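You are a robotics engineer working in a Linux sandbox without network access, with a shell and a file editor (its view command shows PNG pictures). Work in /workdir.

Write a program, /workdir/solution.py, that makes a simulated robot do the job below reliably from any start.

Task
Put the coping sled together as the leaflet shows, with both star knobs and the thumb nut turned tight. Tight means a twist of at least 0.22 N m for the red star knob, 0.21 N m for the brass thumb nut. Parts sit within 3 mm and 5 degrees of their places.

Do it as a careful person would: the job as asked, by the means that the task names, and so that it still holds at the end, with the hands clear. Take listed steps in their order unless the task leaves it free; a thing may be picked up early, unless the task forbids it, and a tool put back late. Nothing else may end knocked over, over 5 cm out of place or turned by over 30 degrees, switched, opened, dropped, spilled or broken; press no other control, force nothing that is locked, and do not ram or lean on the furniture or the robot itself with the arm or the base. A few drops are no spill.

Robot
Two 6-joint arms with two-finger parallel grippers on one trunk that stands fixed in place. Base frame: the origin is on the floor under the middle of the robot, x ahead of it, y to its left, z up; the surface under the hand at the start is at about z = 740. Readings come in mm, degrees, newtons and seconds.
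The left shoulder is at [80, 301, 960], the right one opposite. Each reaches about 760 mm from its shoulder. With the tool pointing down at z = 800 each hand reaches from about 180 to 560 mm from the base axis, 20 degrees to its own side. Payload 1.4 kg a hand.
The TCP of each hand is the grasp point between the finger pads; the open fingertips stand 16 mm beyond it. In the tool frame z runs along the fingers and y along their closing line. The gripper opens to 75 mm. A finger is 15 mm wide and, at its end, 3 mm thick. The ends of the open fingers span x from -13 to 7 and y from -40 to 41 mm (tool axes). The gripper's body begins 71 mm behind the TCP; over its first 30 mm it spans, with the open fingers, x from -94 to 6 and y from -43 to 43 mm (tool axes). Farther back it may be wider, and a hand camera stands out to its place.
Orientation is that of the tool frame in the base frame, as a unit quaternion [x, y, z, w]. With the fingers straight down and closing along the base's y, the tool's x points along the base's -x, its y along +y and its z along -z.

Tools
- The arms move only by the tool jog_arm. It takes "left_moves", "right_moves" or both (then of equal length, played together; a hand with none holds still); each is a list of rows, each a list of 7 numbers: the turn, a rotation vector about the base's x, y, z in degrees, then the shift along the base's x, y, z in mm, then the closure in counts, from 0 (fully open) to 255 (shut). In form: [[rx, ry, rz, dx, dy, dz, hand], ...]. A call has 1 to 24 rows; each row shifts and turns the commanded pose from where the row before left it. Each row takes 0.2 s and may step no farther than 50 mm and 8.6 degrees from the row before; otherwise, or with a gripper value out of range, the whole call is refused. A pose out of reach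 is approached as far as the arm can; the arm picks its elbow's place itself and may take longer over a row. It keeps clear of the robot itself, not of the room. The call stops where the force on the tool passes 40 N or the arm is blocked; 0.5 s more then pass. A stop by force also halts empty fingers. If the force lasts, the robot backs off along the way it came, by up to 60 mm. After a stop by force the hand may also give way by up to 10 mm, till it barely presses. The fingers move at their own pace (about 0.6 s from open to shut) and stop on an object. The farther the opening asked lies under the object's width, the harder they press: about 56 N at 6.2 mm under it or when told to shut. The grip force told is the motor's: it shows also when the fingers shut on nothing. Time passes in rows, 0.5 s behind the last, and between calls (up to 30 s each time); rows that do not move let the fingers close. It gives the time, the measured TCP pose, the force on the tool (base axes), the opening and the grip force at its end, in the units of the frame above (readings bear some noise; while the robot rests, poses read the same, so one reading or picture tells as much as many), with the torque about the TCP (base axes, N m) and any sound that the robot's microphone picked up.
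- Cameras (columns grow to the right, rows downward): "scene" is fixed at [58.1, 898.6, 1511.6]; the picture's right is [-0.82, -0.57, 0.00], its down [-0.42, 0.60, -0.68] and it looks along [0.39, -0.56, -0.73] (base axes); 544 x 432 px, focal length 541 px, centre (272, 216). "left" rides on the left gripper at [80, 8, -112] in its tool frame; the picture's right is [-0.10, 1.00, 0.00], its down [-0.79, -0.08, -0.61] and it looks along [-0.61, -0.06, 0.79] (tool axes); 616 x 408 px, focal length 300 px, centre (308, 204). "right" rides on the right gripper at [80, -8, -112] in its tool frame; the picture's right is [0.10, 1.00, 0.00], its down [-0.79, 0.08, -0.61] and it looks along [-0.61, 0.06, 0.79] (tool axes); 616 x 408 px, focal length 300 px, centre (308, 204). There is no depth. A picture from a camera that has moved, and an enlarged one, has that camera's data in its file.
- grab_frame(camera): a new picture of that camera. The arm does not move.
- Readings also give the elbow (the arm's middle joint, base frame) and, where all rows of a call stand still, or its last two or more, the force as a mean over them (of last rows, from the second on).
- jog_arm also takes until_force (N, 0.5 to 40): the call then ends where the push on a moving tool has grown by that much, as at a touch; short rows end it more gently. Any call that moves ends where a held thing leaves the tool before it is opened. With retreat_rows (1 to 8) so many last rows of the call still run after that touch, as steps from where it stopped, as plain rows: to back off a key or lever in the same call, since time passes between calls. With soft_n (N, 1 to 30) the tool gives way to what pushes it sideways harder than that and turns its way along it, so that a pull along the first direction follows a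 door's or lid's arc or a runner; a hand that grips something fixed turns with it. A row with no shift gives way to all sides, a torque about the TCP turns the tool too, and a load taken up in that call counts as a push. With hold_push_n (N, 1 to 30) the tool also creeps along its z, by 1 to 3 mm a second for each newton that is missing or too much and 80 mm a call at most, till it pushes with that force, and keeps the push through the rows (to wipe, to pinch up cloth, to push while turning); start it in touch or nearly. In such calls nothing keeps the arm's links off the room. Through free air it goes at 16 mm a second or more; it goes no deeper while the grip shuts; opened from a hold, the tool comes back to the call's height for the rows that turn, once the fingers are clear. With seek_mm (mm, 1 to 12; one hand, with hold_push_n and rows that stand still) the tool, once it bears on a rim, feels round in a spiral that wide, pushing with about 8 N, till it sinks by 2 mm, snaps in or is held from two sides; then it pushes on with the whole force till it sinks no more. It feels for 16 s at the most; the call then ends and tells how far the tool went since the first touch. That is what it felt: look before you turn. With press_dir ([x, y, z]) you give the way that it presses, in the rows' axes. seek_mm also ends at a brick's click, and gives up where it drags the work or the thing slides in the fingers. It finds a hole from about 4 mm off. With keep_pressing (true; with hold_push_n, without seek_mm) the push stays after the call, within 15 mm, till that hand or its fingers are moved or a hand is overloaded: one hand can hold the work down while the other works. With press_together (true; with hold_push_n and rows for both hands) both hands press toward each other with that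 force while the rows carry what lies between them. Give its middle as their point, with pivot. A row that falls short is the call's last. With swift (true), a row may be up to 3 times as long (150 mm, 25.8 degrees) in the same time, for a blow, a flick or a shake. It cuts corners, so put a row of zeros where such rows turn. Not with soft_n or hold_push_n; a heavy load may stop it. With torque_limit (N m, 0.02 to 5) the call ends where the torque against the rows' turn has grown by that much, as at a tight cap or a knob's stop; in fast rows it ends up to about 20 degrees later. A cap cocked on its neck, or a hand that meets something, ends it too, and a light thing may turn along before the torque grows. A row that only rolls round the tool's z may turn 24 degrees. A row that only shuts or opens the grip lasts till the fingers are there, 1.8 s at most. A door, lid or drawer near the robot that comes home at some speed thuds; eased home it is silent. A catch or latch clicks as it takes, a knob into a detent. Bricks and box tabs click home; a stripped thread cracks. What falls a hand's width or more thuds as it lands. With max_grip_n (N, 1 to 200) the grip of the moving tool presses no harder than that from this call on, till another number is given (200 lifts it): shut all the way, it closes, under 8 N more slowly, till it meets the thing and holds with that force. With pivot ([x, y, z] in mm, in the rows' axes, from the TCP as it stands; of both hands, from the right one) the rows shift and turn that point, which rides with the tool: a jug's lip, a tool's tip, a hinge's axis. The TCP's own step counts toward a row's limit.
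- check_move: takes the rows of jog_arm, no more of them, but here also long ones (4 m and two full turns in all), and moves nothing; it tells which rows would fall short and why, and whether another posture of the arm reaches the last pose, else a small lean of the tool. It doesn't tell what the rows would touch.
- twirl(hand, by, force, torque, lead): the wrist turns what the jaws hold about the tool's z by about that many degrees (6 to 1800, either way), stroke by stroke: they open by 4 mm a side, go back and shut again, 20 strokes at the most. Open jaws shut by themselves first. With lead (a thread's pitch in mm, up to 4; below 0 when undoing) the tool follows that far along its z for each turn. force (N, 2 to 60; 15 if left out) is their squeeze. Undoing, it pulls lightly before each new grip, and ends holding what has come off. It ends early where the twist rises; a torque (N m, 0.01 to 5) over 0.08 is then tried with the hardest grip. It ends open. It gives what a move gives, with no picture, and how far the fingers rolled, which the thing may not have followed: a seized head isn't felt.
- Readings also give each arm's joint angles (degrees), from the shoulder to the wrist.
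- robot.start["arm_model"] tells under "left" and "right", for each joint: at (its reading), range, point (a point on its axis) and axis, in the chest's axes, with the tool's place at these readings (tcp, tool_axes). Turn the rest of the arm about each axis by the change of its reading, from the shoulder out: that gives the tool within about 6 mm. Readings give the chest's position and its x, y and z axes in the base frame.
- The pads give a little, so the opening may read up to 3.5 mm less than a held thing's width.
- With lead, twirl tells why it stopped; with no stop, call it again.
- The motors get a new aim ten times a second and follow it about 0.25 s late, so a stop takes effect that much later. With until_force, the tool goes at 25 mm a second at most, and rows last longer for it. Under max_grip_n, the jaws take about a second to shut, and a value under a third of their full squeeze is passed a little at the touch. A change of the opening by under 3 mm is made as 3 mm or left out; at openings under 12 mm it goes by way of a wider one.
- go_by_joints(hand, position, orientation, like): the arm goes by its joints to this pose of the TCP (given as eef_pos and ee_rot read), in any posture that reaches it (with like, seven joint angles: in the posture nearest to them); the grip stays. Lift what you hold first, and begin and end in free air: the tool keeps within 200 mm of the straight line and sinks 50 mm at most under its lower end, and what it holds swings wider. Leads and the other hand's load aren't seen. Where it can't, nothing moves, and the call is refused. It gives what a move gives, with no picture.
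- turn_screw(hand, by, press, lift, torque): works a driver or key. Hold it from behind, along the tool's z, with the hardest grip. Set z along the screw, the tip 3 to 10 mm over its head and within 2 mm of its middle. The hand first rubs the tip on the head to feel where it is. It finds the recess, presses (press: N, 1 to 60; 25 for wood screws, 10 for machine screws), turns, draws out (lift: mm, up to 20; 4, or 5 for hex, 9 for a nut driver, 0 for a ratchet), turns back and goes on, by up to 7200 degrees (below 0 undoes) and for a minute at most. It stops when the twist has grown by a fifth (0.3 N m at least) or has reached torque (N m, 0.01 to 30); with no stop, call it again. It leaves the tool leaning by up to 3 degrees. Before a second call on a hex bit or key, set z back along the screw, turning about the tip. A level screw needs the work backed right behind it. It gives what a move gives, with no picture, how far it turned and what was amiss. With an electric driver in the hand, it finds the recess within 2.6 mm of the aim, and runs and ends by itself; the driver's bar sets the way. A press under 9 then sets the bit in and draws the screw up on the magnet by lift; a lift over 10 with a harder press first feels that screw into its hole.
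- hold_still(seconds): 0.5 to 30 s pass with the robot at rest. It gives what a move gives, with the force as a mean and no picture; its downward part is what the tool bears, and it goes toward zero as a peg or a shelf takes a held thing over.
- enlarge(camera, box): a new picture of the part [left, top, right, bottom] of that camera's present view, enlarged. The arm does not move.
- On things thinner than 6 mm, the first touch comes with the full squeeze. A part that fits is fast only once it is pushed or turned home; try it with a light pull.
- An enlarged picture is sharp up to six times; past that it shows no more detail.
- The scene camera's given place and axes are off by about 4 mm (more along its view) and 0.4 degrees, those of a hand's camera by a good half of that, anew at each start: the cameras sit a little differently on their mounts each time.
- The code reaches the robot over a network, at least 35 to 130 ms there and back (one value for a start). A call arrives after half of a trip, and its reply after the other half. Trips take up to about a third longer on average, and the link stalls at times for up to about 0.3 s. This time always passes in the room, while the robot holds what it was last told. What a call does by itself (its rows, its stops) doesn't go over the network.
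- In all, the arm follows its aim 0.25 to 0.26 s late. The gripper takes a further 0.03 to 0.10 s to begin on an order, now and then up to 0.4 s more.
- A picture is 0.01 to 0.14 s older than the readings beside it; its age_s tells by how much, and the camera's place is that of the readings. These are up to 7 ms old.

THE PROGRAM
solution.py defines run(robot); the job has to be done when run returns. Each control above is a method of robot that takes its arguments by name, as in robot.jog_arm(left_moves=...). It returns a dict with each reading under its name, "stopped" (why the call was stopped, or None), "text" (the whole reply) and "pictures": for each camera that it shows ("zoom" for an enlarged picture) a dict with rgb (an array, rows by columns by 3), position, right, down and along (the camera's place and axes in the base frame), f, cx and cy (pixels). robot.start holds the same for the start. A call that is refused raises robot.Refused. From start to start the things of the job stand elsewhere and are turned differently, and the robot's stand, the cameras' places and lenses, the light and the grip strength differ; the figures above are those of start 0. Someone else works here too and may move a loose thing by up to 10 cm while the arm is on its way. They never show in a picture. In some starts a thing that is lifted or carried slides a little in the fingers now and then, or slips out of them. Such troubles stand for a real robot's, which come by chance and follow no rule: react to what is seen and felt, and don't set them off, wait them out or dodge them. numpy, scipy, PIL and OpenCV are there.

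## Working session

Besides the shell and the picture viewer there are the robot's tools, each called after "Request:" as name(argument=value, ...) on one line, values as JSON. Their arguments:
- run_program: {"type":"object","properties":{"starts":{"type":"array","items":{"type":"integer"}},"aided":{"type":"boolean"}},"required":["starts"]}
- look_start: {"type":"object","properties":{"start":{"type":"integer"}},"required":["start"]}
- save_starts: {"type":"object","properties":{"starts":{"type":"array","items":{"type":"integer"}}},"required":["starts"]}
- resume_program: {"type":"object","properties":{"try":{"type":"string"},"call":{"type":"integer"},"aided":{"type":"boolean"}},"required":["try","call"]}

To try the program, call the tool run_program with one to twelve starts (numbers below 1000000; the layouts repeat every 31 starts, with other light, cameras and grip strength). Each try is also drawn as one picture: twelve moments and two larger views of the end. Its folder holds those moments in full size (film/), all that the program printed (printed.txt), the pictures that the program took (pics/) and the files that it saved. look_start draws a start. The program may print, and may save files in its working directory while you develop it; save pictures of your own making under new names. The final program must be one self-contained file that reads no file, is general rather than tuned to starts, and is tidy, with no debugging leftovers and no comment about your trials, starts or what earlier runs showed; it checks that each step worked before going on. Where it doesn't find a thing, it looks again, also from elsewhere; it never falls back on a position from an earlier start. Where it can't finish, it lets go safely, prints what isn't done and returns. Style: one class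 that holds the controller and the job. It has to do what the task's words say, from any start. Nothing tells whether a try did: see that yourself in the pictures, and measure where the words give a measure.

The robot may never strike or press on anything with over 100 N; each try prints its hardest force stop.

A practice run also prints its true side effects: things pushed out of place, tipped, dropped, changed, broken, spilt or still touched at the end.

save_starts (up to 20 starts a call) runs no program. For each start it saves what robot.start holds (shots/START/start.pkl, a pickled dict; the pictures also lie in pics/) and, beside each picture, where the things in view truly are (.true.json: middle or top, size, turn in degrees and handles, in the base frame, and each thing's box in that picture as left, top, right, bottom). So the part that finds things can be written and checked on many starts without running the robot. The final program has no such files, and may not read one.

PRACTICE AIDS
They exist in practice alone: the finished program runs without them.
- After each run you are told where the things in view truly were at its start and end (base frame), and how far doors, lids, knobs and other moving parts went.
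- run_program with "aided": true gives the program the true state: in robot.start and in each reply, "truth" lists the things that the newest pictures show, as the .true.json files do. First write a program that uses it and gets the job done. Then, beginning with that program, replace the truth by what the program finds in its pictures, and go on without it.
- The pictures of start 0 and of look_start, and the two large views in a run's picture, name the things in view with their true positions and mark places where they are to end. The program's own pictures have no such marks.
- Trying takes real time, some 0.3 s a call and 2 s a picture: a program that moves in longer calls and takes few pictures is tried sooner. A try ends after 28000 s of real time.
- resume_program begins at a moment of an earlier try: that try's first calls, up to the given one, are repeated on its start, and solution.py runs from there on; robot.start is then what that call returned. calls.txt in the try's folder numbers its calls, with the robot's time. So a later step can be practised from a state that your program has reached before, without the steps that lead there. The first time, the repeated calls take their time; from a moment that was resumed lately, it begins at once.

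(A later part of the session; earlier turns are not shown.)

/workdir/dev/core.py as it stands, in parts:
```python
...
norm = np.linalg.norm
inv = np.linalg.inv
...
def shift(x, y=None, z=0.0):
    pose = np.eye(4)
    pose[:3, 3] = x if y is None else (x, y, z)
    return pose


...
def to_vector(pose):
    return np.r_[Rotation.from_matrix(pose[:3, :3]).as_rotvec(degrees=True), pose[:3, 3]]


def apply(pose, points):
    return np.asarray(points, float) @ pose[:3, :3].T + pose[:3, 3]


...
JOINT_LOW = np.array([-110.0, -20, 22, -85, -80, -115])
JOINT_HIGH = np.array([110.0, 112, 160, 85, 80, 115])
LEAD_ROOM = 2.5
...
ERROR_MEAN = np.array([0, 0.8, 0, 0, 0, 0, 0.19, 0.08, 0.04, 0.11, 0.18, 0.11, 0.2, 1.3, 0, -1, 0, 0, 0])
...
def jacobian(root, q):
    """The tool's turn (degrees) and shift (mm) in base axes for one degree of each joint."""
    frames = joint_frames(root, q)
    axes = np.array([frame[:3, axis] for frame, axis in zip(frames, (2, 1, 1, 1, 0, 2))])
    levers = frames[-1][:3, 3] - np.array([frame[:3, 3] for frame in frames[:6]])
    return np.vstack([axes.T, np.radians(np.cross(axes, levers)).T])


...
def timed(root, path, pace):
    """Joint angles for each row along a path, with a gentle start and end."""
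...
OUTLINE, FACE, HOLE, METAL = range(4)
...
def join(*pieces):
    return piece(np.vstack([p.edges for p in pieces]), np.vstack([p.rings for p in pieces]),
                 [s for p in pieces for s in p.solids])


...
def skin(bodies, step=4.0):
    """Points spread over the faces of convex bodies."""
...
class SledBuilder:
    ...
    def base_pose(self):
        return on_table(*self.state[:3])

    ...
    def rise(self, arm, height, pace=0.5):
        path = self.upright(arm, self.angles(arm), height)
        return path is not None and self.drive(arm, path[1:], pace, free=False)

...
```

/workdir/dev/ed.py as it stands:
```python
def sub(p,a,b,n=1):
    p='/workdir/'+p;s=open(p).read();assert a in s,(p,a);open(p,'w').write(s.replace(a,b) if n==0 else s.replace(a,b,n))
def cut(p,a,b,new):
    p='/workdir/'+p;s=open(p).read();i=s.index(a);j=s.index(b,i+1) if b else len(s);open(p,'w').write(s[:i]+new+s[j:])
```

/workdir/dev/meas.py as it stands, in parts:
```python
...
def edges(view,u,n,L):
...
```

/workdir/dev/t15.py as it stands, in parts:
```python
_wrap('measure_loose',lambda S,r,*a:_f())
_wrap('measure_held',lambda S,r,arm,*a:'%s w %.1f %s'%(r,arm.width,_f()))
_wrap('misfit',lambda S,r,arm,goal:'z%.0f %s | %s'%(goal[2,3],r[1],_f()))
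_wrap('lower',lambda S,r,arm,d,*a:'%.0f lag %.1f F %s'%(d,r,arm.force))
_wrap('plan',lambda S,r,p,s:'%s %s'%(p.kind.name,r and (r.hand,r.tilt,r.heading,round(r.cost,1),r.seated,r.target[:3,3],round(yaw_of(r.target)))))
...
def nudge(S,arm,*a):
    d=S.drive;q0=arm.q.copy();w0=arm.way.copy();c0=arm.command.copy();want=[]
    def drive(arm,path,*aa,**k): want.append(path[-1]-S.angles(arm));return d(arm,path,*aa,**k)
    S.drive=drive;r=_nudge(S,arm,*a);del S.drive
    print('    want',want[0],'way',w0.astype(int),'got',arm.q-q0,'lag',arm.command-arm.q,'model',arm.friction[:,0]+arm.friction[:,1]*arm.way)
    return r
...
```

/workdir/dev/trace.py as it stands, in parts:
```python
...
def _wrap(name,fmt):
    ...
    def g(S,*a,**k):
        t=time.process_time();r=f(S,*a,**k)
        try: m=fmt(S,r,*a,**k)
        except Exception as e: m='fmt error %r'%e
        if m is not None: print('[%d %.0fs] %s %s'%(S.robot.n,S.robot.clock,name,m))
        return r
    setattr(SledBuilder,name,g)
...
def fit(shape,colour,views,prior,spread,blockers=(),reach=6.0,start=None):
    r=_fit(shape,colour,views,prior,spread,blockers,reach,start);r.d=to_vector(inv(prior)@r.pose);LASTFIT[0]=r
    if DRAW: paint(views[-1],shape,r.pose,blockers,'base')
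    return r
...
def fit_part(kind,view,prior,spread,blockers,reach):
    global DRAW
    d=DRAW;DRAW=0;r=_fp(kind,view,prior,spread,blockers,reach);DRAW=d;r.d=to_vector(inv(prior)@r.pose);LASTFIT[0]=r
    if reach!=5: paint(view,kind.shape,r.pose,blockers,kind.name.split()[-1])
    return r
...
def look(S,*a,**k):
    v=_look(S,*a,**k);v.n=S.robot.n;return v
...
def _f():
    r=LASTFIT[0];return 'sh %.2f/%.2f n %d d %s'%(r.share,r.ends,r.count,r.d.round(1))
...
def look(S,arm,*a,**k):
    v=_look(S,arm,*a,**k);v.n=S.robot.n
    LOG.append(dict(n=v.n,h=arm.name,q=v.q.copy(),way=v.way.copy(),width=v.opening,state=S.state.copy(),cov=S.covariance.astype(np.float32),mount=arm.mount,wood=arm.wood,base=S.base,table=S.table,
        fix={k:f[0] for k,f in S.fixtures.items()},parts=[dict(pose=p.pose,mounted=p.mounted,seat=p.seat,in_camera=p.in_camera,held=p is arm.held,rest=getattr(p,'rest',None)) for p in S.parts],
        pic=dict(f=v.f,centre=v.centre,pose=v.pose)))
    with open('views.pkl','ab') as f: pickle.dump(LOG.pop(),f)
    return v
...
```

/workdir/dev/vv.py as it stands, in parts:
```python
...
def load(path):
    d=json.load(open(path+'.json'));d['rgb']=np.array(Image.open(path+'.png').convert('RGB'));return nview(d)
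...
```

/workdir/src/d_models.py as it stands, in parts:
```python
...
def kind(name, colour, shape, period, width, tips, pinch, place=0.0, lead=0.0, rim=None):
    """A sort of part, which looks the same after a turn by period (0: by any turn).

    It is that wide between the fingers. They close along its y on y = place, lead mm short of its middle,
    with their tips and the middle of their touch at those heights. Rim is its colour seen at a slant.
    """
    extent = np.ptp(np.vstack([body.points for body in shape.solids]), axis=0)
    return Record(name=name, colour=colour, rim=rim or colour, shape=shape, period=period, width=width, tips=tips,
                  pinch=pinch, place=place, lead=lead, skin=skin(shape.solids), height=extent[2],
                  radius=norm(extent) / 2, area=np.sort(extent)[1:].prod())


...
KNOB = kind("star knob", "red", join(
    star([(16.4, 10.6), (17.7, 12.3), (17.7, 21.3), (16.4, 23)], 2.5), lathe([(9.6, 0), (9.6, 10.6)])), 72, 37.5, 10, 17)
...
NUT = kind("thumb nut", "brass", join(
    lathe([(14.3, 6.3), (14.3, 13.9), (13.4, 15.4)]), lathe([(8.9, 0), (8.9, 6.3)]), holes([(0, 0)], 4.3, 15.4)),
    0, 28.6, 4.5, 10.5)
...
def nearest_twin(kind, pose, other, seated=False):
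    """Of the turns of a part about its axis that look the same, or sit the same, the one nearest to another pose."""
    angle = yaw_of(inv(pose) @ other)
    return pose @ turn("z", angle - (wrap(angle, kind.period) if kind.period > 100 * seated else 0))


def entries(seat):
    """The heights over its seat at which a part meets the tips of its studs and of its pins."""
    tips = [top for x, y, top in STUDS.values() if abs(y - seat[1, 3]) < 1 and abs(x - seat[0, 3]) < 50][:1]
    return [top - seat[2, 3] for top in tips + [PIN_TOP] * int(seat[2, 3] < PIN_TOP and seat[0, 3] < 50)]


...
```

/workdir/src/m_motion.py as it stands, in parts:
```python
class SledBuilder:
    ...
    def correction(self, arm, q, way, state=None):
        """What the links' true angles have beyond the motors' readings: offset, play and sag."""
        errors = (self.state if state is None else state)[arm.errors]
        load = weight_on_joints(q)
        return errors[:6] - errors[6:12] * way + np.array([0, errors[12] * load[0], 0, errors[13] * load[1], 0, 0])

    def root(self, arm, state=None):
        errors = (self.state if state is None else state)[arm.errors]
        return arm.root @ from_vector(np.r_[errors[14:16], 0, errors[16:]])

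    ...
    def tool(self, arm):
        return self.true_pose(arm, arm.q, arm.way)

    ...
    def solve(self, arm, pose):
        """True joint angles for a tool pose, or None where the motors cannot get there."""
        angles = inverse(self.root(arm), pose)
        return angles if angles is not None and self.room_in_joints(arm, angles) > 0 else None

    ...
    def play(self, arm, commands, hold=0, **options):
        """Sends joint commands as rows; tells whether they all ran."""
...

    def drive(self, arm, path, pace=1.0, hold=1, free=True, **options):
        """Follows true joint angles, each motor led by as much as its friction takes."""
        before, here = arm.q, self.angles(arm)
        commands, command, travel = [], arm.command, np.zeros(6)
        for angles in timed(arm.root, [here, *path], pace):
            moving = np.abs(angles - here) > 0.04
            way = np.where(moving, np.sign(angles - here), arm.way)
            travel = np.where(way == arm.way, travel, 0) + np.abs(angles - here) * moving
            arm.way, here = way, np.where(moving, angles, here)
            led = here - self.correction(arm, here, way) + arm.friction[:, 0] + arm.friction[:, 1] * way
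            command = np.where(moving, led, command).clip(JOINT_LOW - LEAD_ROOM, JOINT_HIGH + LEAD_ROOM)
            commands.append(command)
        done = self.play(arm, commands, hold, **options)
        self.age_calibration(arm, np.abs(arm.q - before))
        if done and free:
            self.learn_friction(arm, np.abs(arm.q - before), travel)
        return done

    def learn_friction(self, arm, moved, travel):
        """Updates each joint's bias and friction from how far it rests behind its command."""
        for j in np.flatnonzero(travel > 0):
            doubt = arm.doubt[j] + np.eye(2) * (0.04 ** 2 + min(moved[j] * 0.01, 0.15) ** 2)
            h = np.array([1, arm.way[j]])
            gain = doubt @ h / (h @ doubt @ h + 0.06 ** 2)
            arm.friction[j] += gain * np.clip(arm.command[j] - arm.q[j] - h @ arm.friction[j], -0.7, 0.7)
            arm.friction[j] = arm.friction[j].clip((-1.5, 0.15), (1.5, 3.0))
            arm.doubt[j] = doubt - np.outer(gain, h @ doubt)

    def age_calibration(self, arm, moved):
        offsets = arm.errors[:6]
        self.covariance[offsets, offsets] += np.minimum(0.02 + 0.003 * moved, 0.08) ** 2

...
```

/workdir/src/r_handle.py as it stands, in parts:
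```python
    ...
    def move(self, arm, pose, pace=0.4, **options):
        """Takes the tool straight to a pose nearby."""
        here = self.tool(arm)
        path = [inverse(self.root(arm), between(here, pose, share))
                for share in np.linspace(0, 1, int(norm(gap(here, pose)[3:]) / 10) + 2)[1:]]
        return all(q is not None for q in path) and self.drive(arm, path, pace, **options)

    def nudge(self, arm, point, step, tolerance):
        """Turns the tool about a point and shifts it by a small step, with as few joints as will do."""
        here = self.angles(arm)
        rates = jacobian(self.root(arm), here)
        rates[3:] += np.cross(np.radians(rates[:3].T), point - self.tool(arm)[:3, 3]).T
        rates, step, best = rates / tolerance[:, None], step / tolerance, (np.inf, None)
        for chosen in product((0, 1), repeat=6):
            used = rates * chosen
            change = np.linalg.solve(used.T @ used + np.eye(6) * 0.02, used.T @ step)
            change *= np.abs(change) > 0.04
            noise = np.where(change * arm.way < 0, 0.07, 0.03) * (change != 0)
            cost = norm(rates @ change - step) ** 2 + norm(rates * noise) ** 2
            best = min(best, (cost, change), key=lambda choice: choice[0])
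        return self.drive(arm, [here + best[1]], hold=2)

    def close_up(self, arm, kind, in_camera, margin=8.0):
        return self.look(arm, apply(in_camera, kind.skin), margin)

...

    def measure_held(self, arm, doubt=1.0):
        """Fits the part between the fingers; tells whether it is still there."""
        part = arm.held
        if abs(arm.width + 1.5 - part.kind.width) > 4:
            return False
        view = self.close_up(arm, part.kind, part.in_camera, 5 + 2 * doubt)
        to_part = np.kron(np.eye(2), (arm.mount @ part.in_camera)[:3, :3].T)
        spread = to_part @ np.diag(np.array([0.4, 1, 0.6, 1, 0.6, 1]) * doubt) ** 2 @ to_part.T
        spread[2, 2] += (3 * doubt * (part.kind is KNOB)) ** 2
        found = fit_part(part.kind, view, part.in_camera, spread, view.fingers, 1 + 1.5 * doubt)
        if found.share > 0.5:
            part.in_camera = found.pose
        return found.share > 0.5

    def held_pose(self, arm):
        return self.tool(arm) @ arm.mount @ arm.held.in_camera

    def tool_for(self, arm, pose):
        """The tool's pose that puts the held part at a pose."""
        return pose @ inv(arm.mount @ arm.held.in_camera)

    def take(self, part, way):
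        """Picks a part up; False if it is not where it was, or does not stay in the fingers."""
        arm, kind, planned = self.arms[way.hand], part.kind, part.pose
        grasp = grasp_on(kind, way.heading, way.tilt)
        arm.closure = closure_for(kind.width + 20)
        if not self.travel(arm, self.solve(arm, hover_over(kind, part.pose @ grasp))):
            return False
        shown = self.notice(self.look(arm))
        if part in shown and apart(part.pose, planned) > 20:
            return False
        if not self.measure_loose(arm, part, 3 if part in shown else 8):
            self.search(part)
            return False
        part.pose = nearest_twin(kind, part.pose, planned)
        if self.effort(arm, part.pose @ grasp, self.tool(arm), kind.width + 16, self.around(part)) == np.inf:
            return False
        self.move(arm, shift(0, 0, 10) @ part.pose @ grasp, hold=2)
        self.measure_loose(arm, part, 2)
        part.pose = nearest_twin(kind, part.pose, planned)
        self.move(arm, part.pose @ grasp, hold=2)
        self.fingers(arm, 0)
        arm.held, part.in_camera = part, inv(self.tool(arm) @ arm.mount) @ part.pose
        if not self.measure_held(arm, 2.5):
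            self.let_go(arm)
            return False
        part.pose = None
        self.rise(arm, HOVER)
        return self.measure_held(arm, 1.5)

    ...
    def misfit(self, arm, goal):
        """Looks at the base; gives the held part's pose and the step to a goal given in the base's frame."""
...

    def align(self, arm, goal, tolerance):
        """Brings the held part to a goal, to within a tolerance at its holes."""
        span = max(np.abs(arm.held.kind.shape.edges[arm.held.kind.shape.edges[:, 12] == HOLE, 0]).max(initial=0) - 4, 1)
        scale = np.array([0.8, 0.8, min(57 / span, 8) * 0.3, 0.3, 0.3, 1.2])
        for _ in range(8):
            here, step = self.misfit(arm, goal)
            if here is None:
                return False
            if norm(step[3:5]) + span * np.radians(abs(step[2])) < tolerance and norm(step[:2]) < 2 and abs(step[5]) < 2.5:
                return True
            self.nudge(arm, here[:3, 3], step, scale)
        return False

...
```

```bash
cd /workdir && python3 - <<'E'
import pickle,numpy as np,glob
o=pickle.load(open(sorted(glob.glob('runs/019*/log.pkl'))[0],'rb'));p=None
for i,(t,c,q,k) in enumerate(o):
    if p is not None and not(t=='s0.1' and (8<i<19 or 34<i<47)): print('%-5s'%t,' '.join('%5.2f'%x for x in q-p),' | ',' '.join('%5.2f'%x for x in c-q))
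    p=q
E
```

```text
s0.1   0.03 -0.01  0.30 -0.68  0.02 -0.00  |   0.51  0.97  0.54 -0.92  0.62  0.45
s0.1   0.03  0.04  0.01 -0.13  0.06  0.03  |   0.58  1.03  0.63 -0.89  0.66  0.52
s0.1   0.08  0.02  0.04  0.03  0.05  0.02  |   0.60  1.11  0.69 -1.02  0.71  0.60
s0.1   0.15  0.01  0.28 -0.14 -0.04  0.03  |   0.55  1.20  0.52 -0.98  0.85  0.67
s0.1   0.22  0.03  0.01  0.02  0.00  0.01  |   0.43  1.27  0.61 -1.10  0.95  0.76
s0.1   0.06  0.01  0.01 -0.07 -0.02  0.03  |   0.47  1.36  0.70 -1.14  1.07  0.83
s0.1   0.07  0.22  0.14 -0.17  0.54  0.38  |   0.50  1.24  0.66 -1.07  0.63  0.56
s0.1   0.07 -0.00  0.30 -0.37 -0.02 -0.04  |   0.53  1.34  0.46 -0.80  0.75  0.69
s0.1   0.01 -0.01  0.04 -0.05  0.00 -0.00  |   0.57  1.33  0.82 -1.21  1.05  0.86
s0.1   0.02  0.08 -0.02  0.04  0.46  0.41  |   0.65  1.35  0.93 -1.35  0.68  0.56
s0.1   0.14  0.08  0.06 -0.13  0.03 -0.01  |   0.61  1.36  0.97 -1.32  0.76  0.67
s0.1   0.30  0.04  0.23 -0.15  0.03  0.02  |   0.42  1.43  0.84 -1.27  0.83  0.75
s0.1   0.22  0.12  0.06 -0.03 -0.04  0.00  |   0.29  1.40  0.88 -1.35  0.97  0.84
s0.1  -0.03 -0.03  0.59 -0.51 -0.01  0.12  |   0.42  1.53  0.39 -0.93  1.07  0.82
s0.1   0.05  0.57  0.01 -0.05  0.31  0.18  |   0.46  1.06  0.48 -0.98  0.87  0.75
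wait   0.01 -0.01  0.04 -0.05  0.00 -0.00  |   0.45  1.06  0.45 -0.93  0.86  0.75
wait   0.01 -0.00  0.00  0.00  0.00 -0.01  |   0.44  1.06  0.44 -0.93  0.86  0.76
rev   -0.26 -0.03 -0.37  0.08 -0.29 -0.13  |   0.03 -1.71 -0.71  0.67 -0.53 -0.47
s0.1  -0.02 -0.08 -0.13  0.01 -0.02 -0.05  |  -0.06 -1.73 -0.68  0.77 -0.62 -0.52
s0.1  -0.09 -0.07  0.01 -0.02  0.00 -0.01  |  -0.06 -1.76 -0.79  0.89 -0.72 -0.61
s0.1  -0.03 -0.03 -0.09  0.08 -0.01  0.02  |  -0.13 -1.83 -0.81  0.90 -0.81 -0.73
s0.1   0.01 -0.03 -0.02  0.02  0.00 -0.01  |  -0.24 -1.89 -0.89  0.98 -0.91 -0.82
s0.1  -0.02 -0.10 -0.01 -0.01 -0.07 -0.10  |  -0.32 -1.89 -0.98  1.09 -0.94 -0.82
s0.1  -0.03 -0.03  0.01  0.03  0.02  0.01  |  -0.40 -1.96 -1.08  1.17 -1.06 -0.93
s0.1   0.01 -0.23 -0.01  0.01 -0.38  0.01  |  -0.48 -1.79 -0.86  0.90 -0.82 -0.93
s0.1  -0.01 -0.08  0.01 -0.01 -0.19 -0.53  |  -0.58 -1.81 -0.97  1.01 -0.74 -0.50
s0.1  -0.17 -0.19 -0.06  0.17 -0.04 -0.08  |  -0.50 -1.72 -1.00  0.94 -0.80 -0.52
s0.1  -0.10  0.01 -0.25  0.24  0.00 -0.00  |  -0.50 -1.82 -0.85  0.79 -0.91 -0.61
s0.1  -0.08 -0.02 -0.04  0.03 -0.02 -0.01  |  -0.52 -1.90 -0.91  0.86 -0.99 -0.70
s0.1  -0.02 -0.12 -0.10  0.08 -0.37  0.02  |  -0.61 -1.88 -0.91  0.88 -0.72 -0.82
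s0.1  -0.11 -0.04 -0.13  0.12 -0.06 -0.10  |  -0.60 -1.94 -0.88  0.86 -0.76 -0.81
wait  -0.02 -0.04  0.00  0.05 -0.04 -0.04  |  -0.58 -1.90 -0.89  0.81 -0.72 -0.77
wait  -0.01 -0.02 -0.02  0.01 -0.00  0.01  |  -0.57 -1.88 -0.87  0.80 -0.72 -0.78
rev    0.17  0.16 -0.03 -0.02  0.23  0.12  |  -0.06  0.76  0.68 -0.86  0.74  0.46
s0.3   0.12  0.02  0.06  0.01  0.03  0.05  |   0.12  1.03  0.92 -1.17  1.01  0.71
s0.3   0.04  0.01  0.29 -0.00  0.45  0.07  |   0.37  1.32  0.93 -1.47  0.86  0.94
s0.3   0.41  0.24  0.33 -0.27  0.11  0.29  |   0.26  1.38  0.90 -1.50  1.05  0.96
s0.3   0.18  0.54 -0.02 -0.15  0.29  0.39  |   0.38  1.15  1.22 -1.65  1.06  0.87
s0.3   0.09  0.01  0.48 -0.42  0.49  0.42  |   0.59  1.44  1.04 -1.53  0.87  0.75
s0.3   0.61  0.31  0.33 -0.21 -0.01  0.09  |   0.28  1.43  1.01 -1.62  1.17  0.95
s0.3   0.05  0.28  0.31 -0.38  0.53  0.39  |   0.53  1.46  1.00 -1.54  0.94  0.86
s0.3   0.29  0.52  0.33 -0.38  0.28  0.29  |   0.54  1.24  0.96 -1.46  0.96  0.87
s0.3   0.27  0.11  0.09 -0.12  0.49  0.28  |   0.58  1.43  1.18 -1.64  0.77  0.89
s0.3   0.53  0.15  0.47 -0.29  0.05  0.18  |   0.35  1.58  1.01 -1.64  1.02  1.01
s0.3   0.24  0.61  0.18 -0.23  0.34  0.37  |   0.40  1.26  1.14 -1.71  0.97  0.94
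s0.3   0.18  0.07  0.41 -0.38  0.43  0.28  |   0.52  1.50  1.02 -1.64  0.85  0.97
wait   0.04  0.01  0.01 -0.07  0.01  0.09  |   0.48  1.49  1.01 -1.57  0.83  0.88
wait   0.01  0.01  0.01 -0.00  0.00 -0.01  |   0.47  1.48  1.00 -1.57  0.83  0.88
rev   -0.04 -0.10 -0.06  0.01 -0.29 -0.08  |  -0.16 -1.22 -0.46  0.10 -0.56 -0.40
s0.3  -0.15 -0.02 -0.01 -0.03 -0.09  0.02  |  -0.30 -1.50 -0.75  0.43 -0.76 -0.71
s0.3  -0.15 -0.04 -0.13  0.08 -0.13 -0.29  |  -0.45 -1.76 -0.92  0.65 -0.94 -0.72
s0.3  -0.04 -0.21 -0.19  0.21 -0.55 -0.51  |  -0.71 -1.85 -1.03  0.74 -0.69 -0.51
s0.3  -0.54 -0.51 -0.23  0.18 -0.06 -0.18  |  -0.47 -1.64 -1.11  0.86 -0.93 -0.64
s0.3  -0.02 -0.06 -0.39  0.17 -0.51 -0.19  |  -0.75 -1.88 -1.01  0.99 -0.72 -0.75
s0.3  -0.54 -0.03 -0.72  0.54 -0.18 -0.22  |  -0.50 -2.15 -0.59  0.75 -0.84 -0.82
s0.3  -0.45 -0.19 -0.40  0.56 -0.17 -0.21  |  -0.35 -2.26 -0.50  0.49 -0.96 -0.91
s0.3  -0.10 -0.89  0.06  0.05 -0.35 -0.37  |  -0.55 -1.67 -0.86  0.74 -0.92 -0.85
s0.3  -0.38 -0.03 -0.19  0.26 -0.08 -0.25  |  -0.47 -1.94 -0.96  0.78 -1.13 -0.90
s0.3  -0.20 -0.38 -0.31  0.27 -0.50 -0.27  |  -0.57 -1.86 -0.95  0.80 -0.93 -0.93
s0.3  -0.32 -0.42 -0.05  0.27 -0.51 -0.58  |  -0.55 -1.73 -1.21  0.83 -0.72 -0.65
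s0.3  -0.44 -0.04 -0.72  0.57 -0.19 -0.23  |  -0.41 -2.00 -0.79  0.56 -0.83 -0.73
wait  -0.03 -0.12 -0.00 -0.03  0.03  0.01  |  -0.37 -1.87 -0.78  0.59 -0.86 -0.74
wait  -0.02 -0.01 -0.02 -0.00  0.00 -0.04  |  -0.36 -1.87 -0.77  0.59 -0.86 -0.70
rev    0.28  0.10  0.01  0.01  0.25  0.08  |   0.04  0.83  0.74 -1.10  0.57  0.58
s1     0.54  0.31  0.82 -0.31  0.59  0.42  |   0.49  1.52  0.92 -1.79  0.98  1.16
s1     1.00  0.95  1.60 -1.29  1.03  1.05  |   0.49  1.56  0.32 -1.49  0.95  1.11
s1     1.14  1.00  0.71 -0.98  0.83  1.00  |   0.35  1.56  0.61 -1.51  1.12  1.12
s1     0.85  1.37  0.59 -0.90  1.28  1.13  |   0.50  1.19  1.02 -1.62  0.84  0.98
s1     1.17  0.74  1.26 -1.11  0.89  1.04  |   0.33  1.44  0.75 -1.51  0.96  0.94
s1     0.91  0.92  1.21 -1.01  0.87  0.86  |   0.43  1.52  0.54 -1.50  1.09  1.08
wait   0.03  0.20 -0.01 -0.35  0.04  0.24  |   0.40  1.32  0.56 -1.15  1.05  0.84
wait  -0.02  0.01  0.01 -0.00  0.05  0.01  |   0.42  1.31  0.54 -1.15  0.99  0.83
rev   -0.25 -0.13  0.01  0.06 -0.20 -0.10  |   0.00 -1.35 -0.98  0.47 -0.49 -0.44
s1    -0.59 -0.59 -0.91  0.48 -0.46 -0.48  |  -0.41 -1.77 -1.07  0.99 -1.03 -0.96
s1    -1.10 -1.22 -0.99  0.91 -0.99 -1.02  |  -0.30 -1.55 -1.07  1.08 -1.04 -0.94
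s1    -0.90 -0.73 -1.31  1.26 -1.19 -1.15  |  -0.40 -1.82 -0.76  0.82 -0.85 -0.79
s1    -0.97 -1.17 -0.85  0.86 -0.93 -0.97  |  -0.44 -1.65 -0.91  0.96 -0.92 -0.82
s1    -1.09 -1.12 -0.72  0.99 -0.96 -1.01  |  -0.34 -1.53 -1.20  0.97 -0.95 -0.81
s1    -0.94 -0.68 -1.60  1.40 -1.17 -1.08  |  -0.41 -1.84 -0.60  0.57 -0.78 -0.73
wait   0.01 -0.05  0.02 -0.04 -0.13 -0.00  |  -0.42 -1.80 -0.61  0.60 -0.65 -0.73
wait   0.00 -0.01 -0.01 -0.00  0.00 -0.00  |  -0.42 -1.79 -0.60  0.60 -0.65 -0.73
rev    0.29  0.75  1.38 -0.47  0.79  0.20  |   0.34  1.83  0.39 -1.55  1.18  1.19
all    0.16  0.41  0.19 -0.41  0.59  0.39  |   0.48  1.72  0.50 -1.43  0.89  1.10
j0     0.38  0.31  0.01 -0.02  0.10  0.09  |   0.40  1.41  0.49 -1.41  0.79  1.01
j0     0.19  0.08  0.00 -0.08 -0.01  0.02  |   0.51  1.33  0.49 -1.33  0.80  0.99
j0     0.19  0.03 -0.00 -0.20 -0.00  0.08  |   0.62  1.30  0.49 -1.13  0.80  0.91
back  -0.22 -2.45 -1.41  0.89 -1.37 -0.69  |  -0.42 -1.50 -0.95  1.13 -0.97 -0.95
rev    0.35  1.41  0.61 -0.25  0.45 -0.08  |   0.29  1.47  0.82 -1.24  1.20  1.26
all    0.08  0.44  0.17 -0.27  0.65  0.37  |   0.51  1.33  0.94 -1.27  0.85  1.19
j1     0.04  0.18  0.06 -0.03  0.08  0.08  |   0.47  1.45  0.89 -1.24  0.76  1.11
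j1    -0.01  0.25  0.03 -0.01 -0.04  0.11  |   0.47  1.50  0.86 -1.23  0.80  1.00
j1     0.05  0.36 -0.04  0.00  0.02  0.03  |   0.42  1.44  0.90 -1.23  0.79  0.97
back  -0.35 -2.19 -1.23  1.10 -1.28 -0.74  |  -0.49 -1.62 -0.72  0.82 -1.09 -0.84
rev    0.34  1.08  0.61  0.02  0.39  0.08  |   0.22  1.67  1.04 -1.83  1.15  1.20
all    0.15  0.42  0.42 -0.33  0.48  0.44  |   0.37  1.55  0.93 -1.79  0.97  1.06
j2    -0.01 -0.03  0.63 -0.47  0.11  0.11  |   0.38  1.58  0.60 -1.32  0.86  0.95
j2     0.01  0.26 -0.06 -0.01  0.02  0.16  |   0.37  1.32  0.96 -1.31  0.84  0.79
j2     0.05  0.02  0.31 -0.10 -0.02 -0.02  |   0.33  1.30  0.94 -1.21  0.86  0.81
back  -0.37 -2.31 -0.95  0.98 -1.59 -1.00  |  -0.57 -1.65 -0.96  0.96 -0.69 -0.74
rev    0.24  1.30  0.24  0.12  0.67  0.17  |   0.24  1.43  1.18 -1.78  1.26  1.22
all    0.23  0.21  0.30 -0.31  0.34  0.48  |   0.31  1.52  1.17 -1.78  1.22  1.04
j3     0.05  0.26  0.12 -0.15 -0.00  0.09  |   0.26  1.26  1.05 -1.92  1.22  0.95
j3     0.03  0.09 -0.04 -0.47  0.21  0.19  |   0.24  1.17  1.09 -1.75  1.01  0.76
j3    -0.03  0.02  0.08 -0.27  0.15  0.01  |   0.26  1.15  1.01 -1.79  0.85  0.74
back  -0.57 -2.77 -0.32  0.03 -1.29 -0.89  |  -0.42 -1.34 -1.53  1.33 -1.01 -0.91
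rev    0.24  1.33  0.35 -0.15  0.62  0.17  |   0.38  1.71  0.50 -1.15  0.99  1.04
all    0.04  0.38  0.24 -0.10  0.52  0.54  |   0.64  1.63  0.56 -1.35  0.78  0.80
j4     0.01  0.08 -0.05 -0.00  0.11 -0.01  |   0.63  1.55  0.61 -1.35  0.96  0.82
j4     0.13  0.12 -0.01 -0.01  0.35 -0.01  |   0.50  1.43  0.62 -1.34  0.92  0.83
j4    -0.02  0.09  0.00  0.01  0.14  0.05  |   0.52  1.34  0.62 -1.34  1.08  0.78
back  -0.31 -2.34 -1.25  0.70 -1.06 -0.75  |  -0.43 -1.57 -0.99  1.11 -1.01 -1.02
rev    0.25  1.68  0.78 -0.31  0.63  0.22  |   0.37  1.13  0.61 -1.21  0.98  0.89
all    0.10  0.27  0.01 -0.07  0.13  0.38  |   0.57  1.16  0.90 -1.44  1.15  0.81
j5     0.05  0.01  0.01 -0.11  0.00  0.02  |   0.52  1.15  0.89 -1.33  1.15  1.09
j5     0.02 -0.00  0.03  0.04  0.18  0.46  |   0.50  1.15  0.86 -1.37  0.97  0.92
j5     0.00 -0.02  0.05 -0.04  0.02  0.12  |   0.50  1.17  0.81 -1.34  0.95  1.11
back  -0.31 -2.69 -1.16  0.93 -1.08 -0.59  |  -0.45 -1.39 -0.88  0.88 -1.12 -0.85
```

```bash
cd /workdir && cat > /tmp/e.py <<'E'
from ed import *
cut('src/m_motion.py','    def drive(self','    def age_calibration','''    def drive(self, arm, path, pace=1.0, hold=1, free=True, **options):
        """Follows true joint angles. Each motor is led by as much as its friction takes; idle ones are left slack."""
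        before, here, way = arm.q, self.angles(arm), np.zeros(6)
        commands, command, travel = [], arm.q + arm.friction[:, 0], np.zeros(6)
        for angles in timed(arm.root, [here, *path], pace):
            moving = np.abs(angles - here) > 0.04
            travel = np.where(moving & (np.sign(angles - here) != way), 0, travel) + np.abs(angles - here) * moving
            way, here = np.where(moving, np.sign(angles - here), way), np.where(moving, angles, here)
            led = here - self.correction(arm, here, way) + arm.friction[:, 0] + arm.friction[:, 1] * way
            command = np.where(moving, led, command).clip(JOINT_LOW - LEAD_ROOM, JOINT_HIGH + LEAD_ROOM)
            commands.append(command)
        done = self.play(arm, commands, hold, **options)
        change = arm.q - before
        arm.way = np.where(travel > 1, way, (arm.way + change / ERROR_MEAN[6:12]).clip(-1, 1))
        self.age_calibration(arm, np.abs(change))
        if done and free:
            self.learn_friction(arm, np.abs(change), way)
        return done

    def learn_friction(self, arm, change, way):
        """Updates each joint's bias and friction from how far it rests behind its command."""
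        for j in np.flatnonzero(way):
            doubt = arm.doubt[j] + np.eye(2) * (0.05 ** 2 + min(change[j] * 0.008, 0.15) ** 2)
            h = np.array([1, way[j]])
            gain = doubt @ h / (h @ doubt @ h + (0.17 if change[j] > 0.08 else 0.05) ** 2)
            arm.friction[j] += gain * np.clip(arm.command[j] - arm.q[j] - h @ arm.friction[j], -0.7, 0.7)
            arm.friction[j] = arm.friction[j].clip((-1.5, 0.15), (1.5, 3.0))
            arm.doubt[j] = doubt - np.outer(gain, h @ doubt)

''')
sub('src/m_motion.py','np.minimum(0.02 + 0.003 * moved, 0.08) ** 2','np.minimum(0.02 + 0.003 * moved, 0.08) ** 2')
cut('src/r_handle.py','    def nudge(','    def close_up','''    def levers(self, arm, point):
        """The tool's turn and the shift of a point that rides with it, for one degree of each joint."""
        rates = jacobian(self.root(arm), self.angles(arm))
        rates[3:] += np.cross(np.radians(rates[:3].T), point - self.tool(arm)[:3, 3]).T
        return rates

    def nudge(self, arm, rates, step):
        """Makes a small step, given in units of its tolerance, with the joints whose stick and slip harm it least."""
        best = (np.inf, None)
        for chosen in product((0, 1), repeat=6):
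            used = rates * chosen
            change = np.linalg.solve(used.T @ used + np.eye(6) * 0.02, used.T @ step)
            change *= np.abs(change) > 0.08
            cost = norm(rates @ change - step) ** 2 + norm(rates * 0.13 * (change != 0)) ** 2 + 99 * (not change.any())
            best = min(best, (cost, change), key=lambda choice: choice[0])
        return self.drive(arm, [self.angles(arm) + best[1]], hold=2)

''')
cut('src/r_handle.py','    def measure_held','    def held_pose','''    def measure_held(self, arm, closely=False):
        """Fits the part between the fingers, which may have slid; tells whether it is still there."""
        part, kind = arm.held, arm.held.kind
        if abs(arm.width + 1.5 - kind.width) > 4:
            return False
        to_part = np.kron(np.eye(2), (arm.mount @ part.in_camera)[:3, :3].T)
        spread = to_part @ np.diag([1, 3, 1.5, 2.5, 1.5, 2.5]) ** 2 @ to_part.T
        spread[2, 2] += 6 ** 2 * (kind is KNOB)
        views = [self.close_up(arm, kind, part.in_camera, 7)]
        found = fit_part(kind, views[0], part.in_camera, spread, views[0].fingers, 5)
        if found.share < 0.5:
            return False
        change = to_vector(inv(part.in_camera) @ found.pose)
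        if closely and kind.period > 100:
            thirds = np.array_split(kind.skin[np.argsort(kind.skin[:, 0])], 3)
            views = [self.look(arm, apply(found.pose, third), 2) for third in thirds]
        if part.spread is not None and norm(change[3:]) < 2 and norm(change[:2]) < 2:
            found = fit(kind.shape, kind.rim, views, part.in_camera, part.spread + spread * 0.01, views[0].fingers, 1.5, found.pose)
        elif len(views) > 1:
            found = fit(kind.shape, kind.rim, views, part.in_camera, spread, views[0].fingers, 1.5, found.pose)
        part.in_camera, part.spread = found.pose, found.spread
        return True

''')
sub('src/r_handle.py','''        arm.held, part.in_camera = part, inv(self.tool(arm) @ arm.mount) @ part.pose
        if not self.measure_held(arm, 2.5):''','''        arm.held, part.in_camera, part.spread = part, inv(self.tool(arm) @ arm.mount) @ part.pose, None
        if not self.measure_held(arm):''')
sub('src/r_handle.py','self.measure_held(arm, 1.5)','self.measure_held(arm, closely=True)')
cut('src/r_handle.py','    def align(',None,'''    def aim(self, arm, goal):
        """Puts the held part where the shoulder alone takes it down to a goal; gives the shoulder's turn for that."""
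        span = arm.held.kind.span
        tolerance = np.array([1.2, 1.2, 20 / max(span, 3), 0.4, 0.4, 2.5])
        for tries in range(12):
            here, step = self.misfit(arm, goal)
            if here is None:
                return None
            rates = self.levers(arm, here[:3, 3])
            arc = rates[:, 1] / rates[5, 1]
            rest = step - arc * step[5]
            miss = norm(rest[3:5]) + span * np.radians(abs(rest[2]))
            if miss < 0.6 + 0.07 * tries and norm(rest[:2]) < 2.5 and -12 < step[5] < -2:
                return step[5] / rates[5, 1]
            rates[:5] -= np.outer(arc[:5], rates[5])
            self.nudge(arm, rates / tolerance[:, None], np.r_[rest[:5], step[5] + 7] / tolerance)
        return None

    def lower(self, arm, seat, height):
        """Takes the held part down over its seat to a height; gives the height that it gets to."""
        while True:
            here = inv(self.base_pose() @ seat) @ self.held_pose(arm)
            goal = max(height, here[2, 3] - 18)
            pose = nearest_twin(arm.held.kind, self.base_pose() @ seat @ shift(0, 0, goal), self.held_pose(arm), True)
            self.move(arm, self.tool_for(arm, pose), 0.25, free=False)
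            reached = (inv(self.base_pose() @ seat) @ self.held_pose(arm))[2, 3]
            if goal == height or reached > goal + 7:
                return reached

    def thread_on(self, arm, seat):
        """Puts the held part over its studs and pins and takes it down to its seat."""
        levels = entries(seat)
        start = self.tool_for(arm, self.base_pose() @ shift(0, 0, levels[0] + 22) @ seat)
        if not self.travel(arm, self.solve(arm, start)) or not self.measure_held(arm):
            return False
        self.misfit(arm, seat)
        self.move(arm, self.tool_for(arm, self.base_pose() @ shift(0, 0, levels[0] + 7) @ seat), hold=2)
        for attempt in range(5):
            angle = self.aim(arm, shift(0, 0, levels[0] - 0.7) @ seat)
            if angle is None:
                return False
            self.drive(arm, [self.angles(arm) + (0, angle + 0.5, 0, 0, 0, 0)], 0.15, free=False)
            self.misfit(arm, shift(0, 0, levels[0]) @ seat)
            if arm.held.kind in (KNOB, NUT):
                return True
            if self.lower(arm, seat, levels[0] - 10) < levels[0] - 4:
                break
            self.misfit(arm, shift(0, 0, levels[0]) @ seat)
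            self.rise(arm, 7, 0.2)
        else:
            return False
        reached = self.lower(arm, seat, -4)
        self.misfit(arm, seat)
        return reached < 4
''')
sub('src/d_models.py','''    extent = np.ptp(''','''    span = np.abs(shape.edges[shape.edges[:, 12] == HOLE, 0]).max(initial=0) * (period > 100)
    extent = np.ptp(''')
sub('src/d_models.py','radius=norm(extent) / 2,','span=span, radius=norm(extent) / 2,')
sub('dev/t15.py',"_wrap('measure_held',lambda S,r,arm,*a:","_wrap('measure_held',lambda S,r,arm,*a,**k:")
sub('dev/t15.py',"_wrap('lower',lambda S,r,arm,d,*a:'%.0f lag %.1f F %s'%(d,r,arm.force))","_wrap('lower',lambda S,r,arm,s,h:'to %.0f got %.1f F %s'%(h,r,arm.force))\n_wrap('aim',lambda S,r,*a:r)")
cut('dev/t15.py',"    print('    want'","    return r","    print('    want',want[0],'got',arm.q-q0)\n")
sub('dev/t15.py',"'z%.0f %s | %s'%(goal[2,3],r[1],_f())","'z%.0f %s | %s'%(goal[2,3],r[1].round(1),_f())")
E
PYTHONPATH=dev python3 /tmp/e.py; python3 dev/build.py dev/spy.py dev/trace.py dev/t15.py; cat >> dev/spy.py <<'E'
import builtins,sys
_out=open('log.txt','w')
def print(*a,**k): builtins.print(*a,file=_out,flush=True)
def say(*a): builtins.print(*a);print(*a)
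E
python3 dev/build.py dev/spy.py dev/trace.py dev/t15.py
```

```text
(no output)
```

Request:
run_program(starts=[1,15])

```text
start 1: the program ran to its end; ended at 124 s after 151 calls; force stops 0; side effects: cs guard is still touched; picture: runs/020_start1/film.png
truly, at the start (base frame, mm): green sled base middle [431.0, 152.0, 787.0], turned -33.0 degrees; cherry fence block middle [297.0, 389.0, 749.0], turned -10.0 degrees; black spacer middle [407.0, -238.0, 747.0], turned 31.0 degrees; thick steel washer middle [370.0, -51.0, 759.0], turned -93.0 degrees; cherry fence block middle [393.0, 434.0, 749.0], turned 74.0 degrees; black spacer middle [537.0, -14.0, 747.0], turned -97.0 degrees; thick steel washer middle [367.0, -111.0, 759.0], turned -93.0 degrees; blue clamp bar middle [396.0, 547.0, 745.0], turned -45.0 degrees; walnut grip middle [297.0, -210.0, 775.0], turned 72.0 degrees; orange chip guard middle [500.0, 433.0, 761.0], turned 102.0 degrees; red star knob middle [615.0, -147.0, 752.0], turned 31.0 degrees; red star knob middle [304.0, -106.0, 752.0], turned 74.0 degrees; brass thumb nut middle [521.0, -94.0, 748.0], turned -39.0 degrees; peg board middle [368.0, -81.0, 751.0], turned -93.0 degrees; leaflet middle [694.0, 184.0, 873.0], turned -90.0 degrees
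truly, at the end (base frame, mm): green sled base middle [431.0, 152.0, 787.0], turned -33.0 degrees; cherry fence block middle [297.0, 389.0, 749.0], turned -10.0 degrees; black spacer middle [407.0, -238.0, 747.0], turned 31.0 degrees; thick steel washer middle [370.0, -51.0, 759.0], turned -93.0 degrees; cherry fence block middle [393.0, 434.0, 749.0], turned 74.0 degrees; black spacer middle [537.0, -14.0, 747.0], turned -97.0 degrees; thick steel washer middle [367.0, -111.0, 759.0], turned -93.0 degrees; blue clamp bar middle [396.0, 547.0, 745.0], turned -45.0 degrees; walnut grip middle [297.0, -210.0, 775.0], turned 72.0 degrees; orange chip guard middle [468.0, 202.0, 790.0], turned -33.0 degrees; red star knob middle [615.0, -147.0, 752.0], turned 31.0 degrees; red star knob middle [304.0, -106.0, 752.0], turned 74.0 degrees; brass thumb nut middle [521.0, -94.0, 748.0], turned -39.0 degrees; leaflet middle [694.0, 184.0, 873.0], turned -90.0 degrees; peg board middle [368.0, -81.0, 751.0], turned -93.0 degrees; red rosette middle [215.0, -760.0, 753.0], turned -180.0 degrees

start 15: the program ran to its end; ended at 143 s after 167 calls; force stops 0; side effects: cs fence1 is still touched; picture: runs/020_start15/film.png
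truly, at the start (base frame, mm): green sled base middle [456.0, 262.0, 787.0], turned -81.0 degrees; cherry fence block middle [302.0, 207.0, 749.0], turned 24.0 degrees; black spacer middle [334.0, -30.0, 747.0], turned 47.0 degrees; thick steel washer middle [535.0, 62.0, 759.0], turned -86.0 degrees; cherry fence block middle [350.0, 485.0, 749.0], turned 111.0 degrees; black spacer middle [462.0, 95.0, 747.0], turned -161.0 degrees; thick steel washer middle [539.0, 2.0, 759.0], turned -86.0 degrees; blue clamp bar middle [373.0, 625.0, 745.0], turned 72.0 degrees; walnut grip middle [272.0, 109.0, 775.0], turned -17.0 degrees; orange chip guard middle [537.0, 514.0, 761.0], turned -9.0 degrees; red star knob middle [463.0, 31.0, 752.0], turned -53.0 degrees; red star knob middle [689.0, -65.0, 752.0], turned -67.0 degrees; brass thumb nut middle [461.0, -60.0, 748.0], turned 143.0 degrees; leaflet middle [683.0, 224.0, 873.0], turned -89.0 degrees; peg board middle [537.0, 32.0, 751.0], turned -86.0 degrees
truly, at the end (base frame, mm): green sled base middle [456.0, 262.0, 787.0], turned -81.0 degrees; cherry fence block middle [430.0, 354.0, 761.0], turned 99.0 degrees; black spacer middle [334.0, -30.0, 747.0], turned 47.0 degrees; thick steel washer middle [535.0, 62.0, 759.0], turned -86.0 degrees; cherry fence block middle [445.0, 260.0, 802.0], turned 99.0 degrees; black spacer middle [462.0, 95.0, 747.0], turned -161.0 degrees; thick steel washer middle [539.0, 2.0, 759.0], turned -86.0 degrees; blue clamp bar middle [373.0, 625.0, 745.0], turned 72.0 degrees; walnut grip middle [272.0, 109.0, 775.0], turned -17.0 degrees; orange chip guard middle [517.0, 271.0, 773.0], turned -81.0 degrees; red star knob middle [463.0, 31.0, 752.0], turned -53.0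 degrees; red star knob middle [689.0, -65.0, 752.0], turned -67.0 degrees; brass thumb nut middle [461.0, -60.0, 748.0], turned 143.0 degrees; leaflet middle [683.0, 224.0, 873.0], turned -89.0 degrees; peg board middle [537.0, 32.0, 751.0], turned -86.0 degrees; red rosette middle [215.0, -710.0, 753.0], turned 180.0 degrees
```

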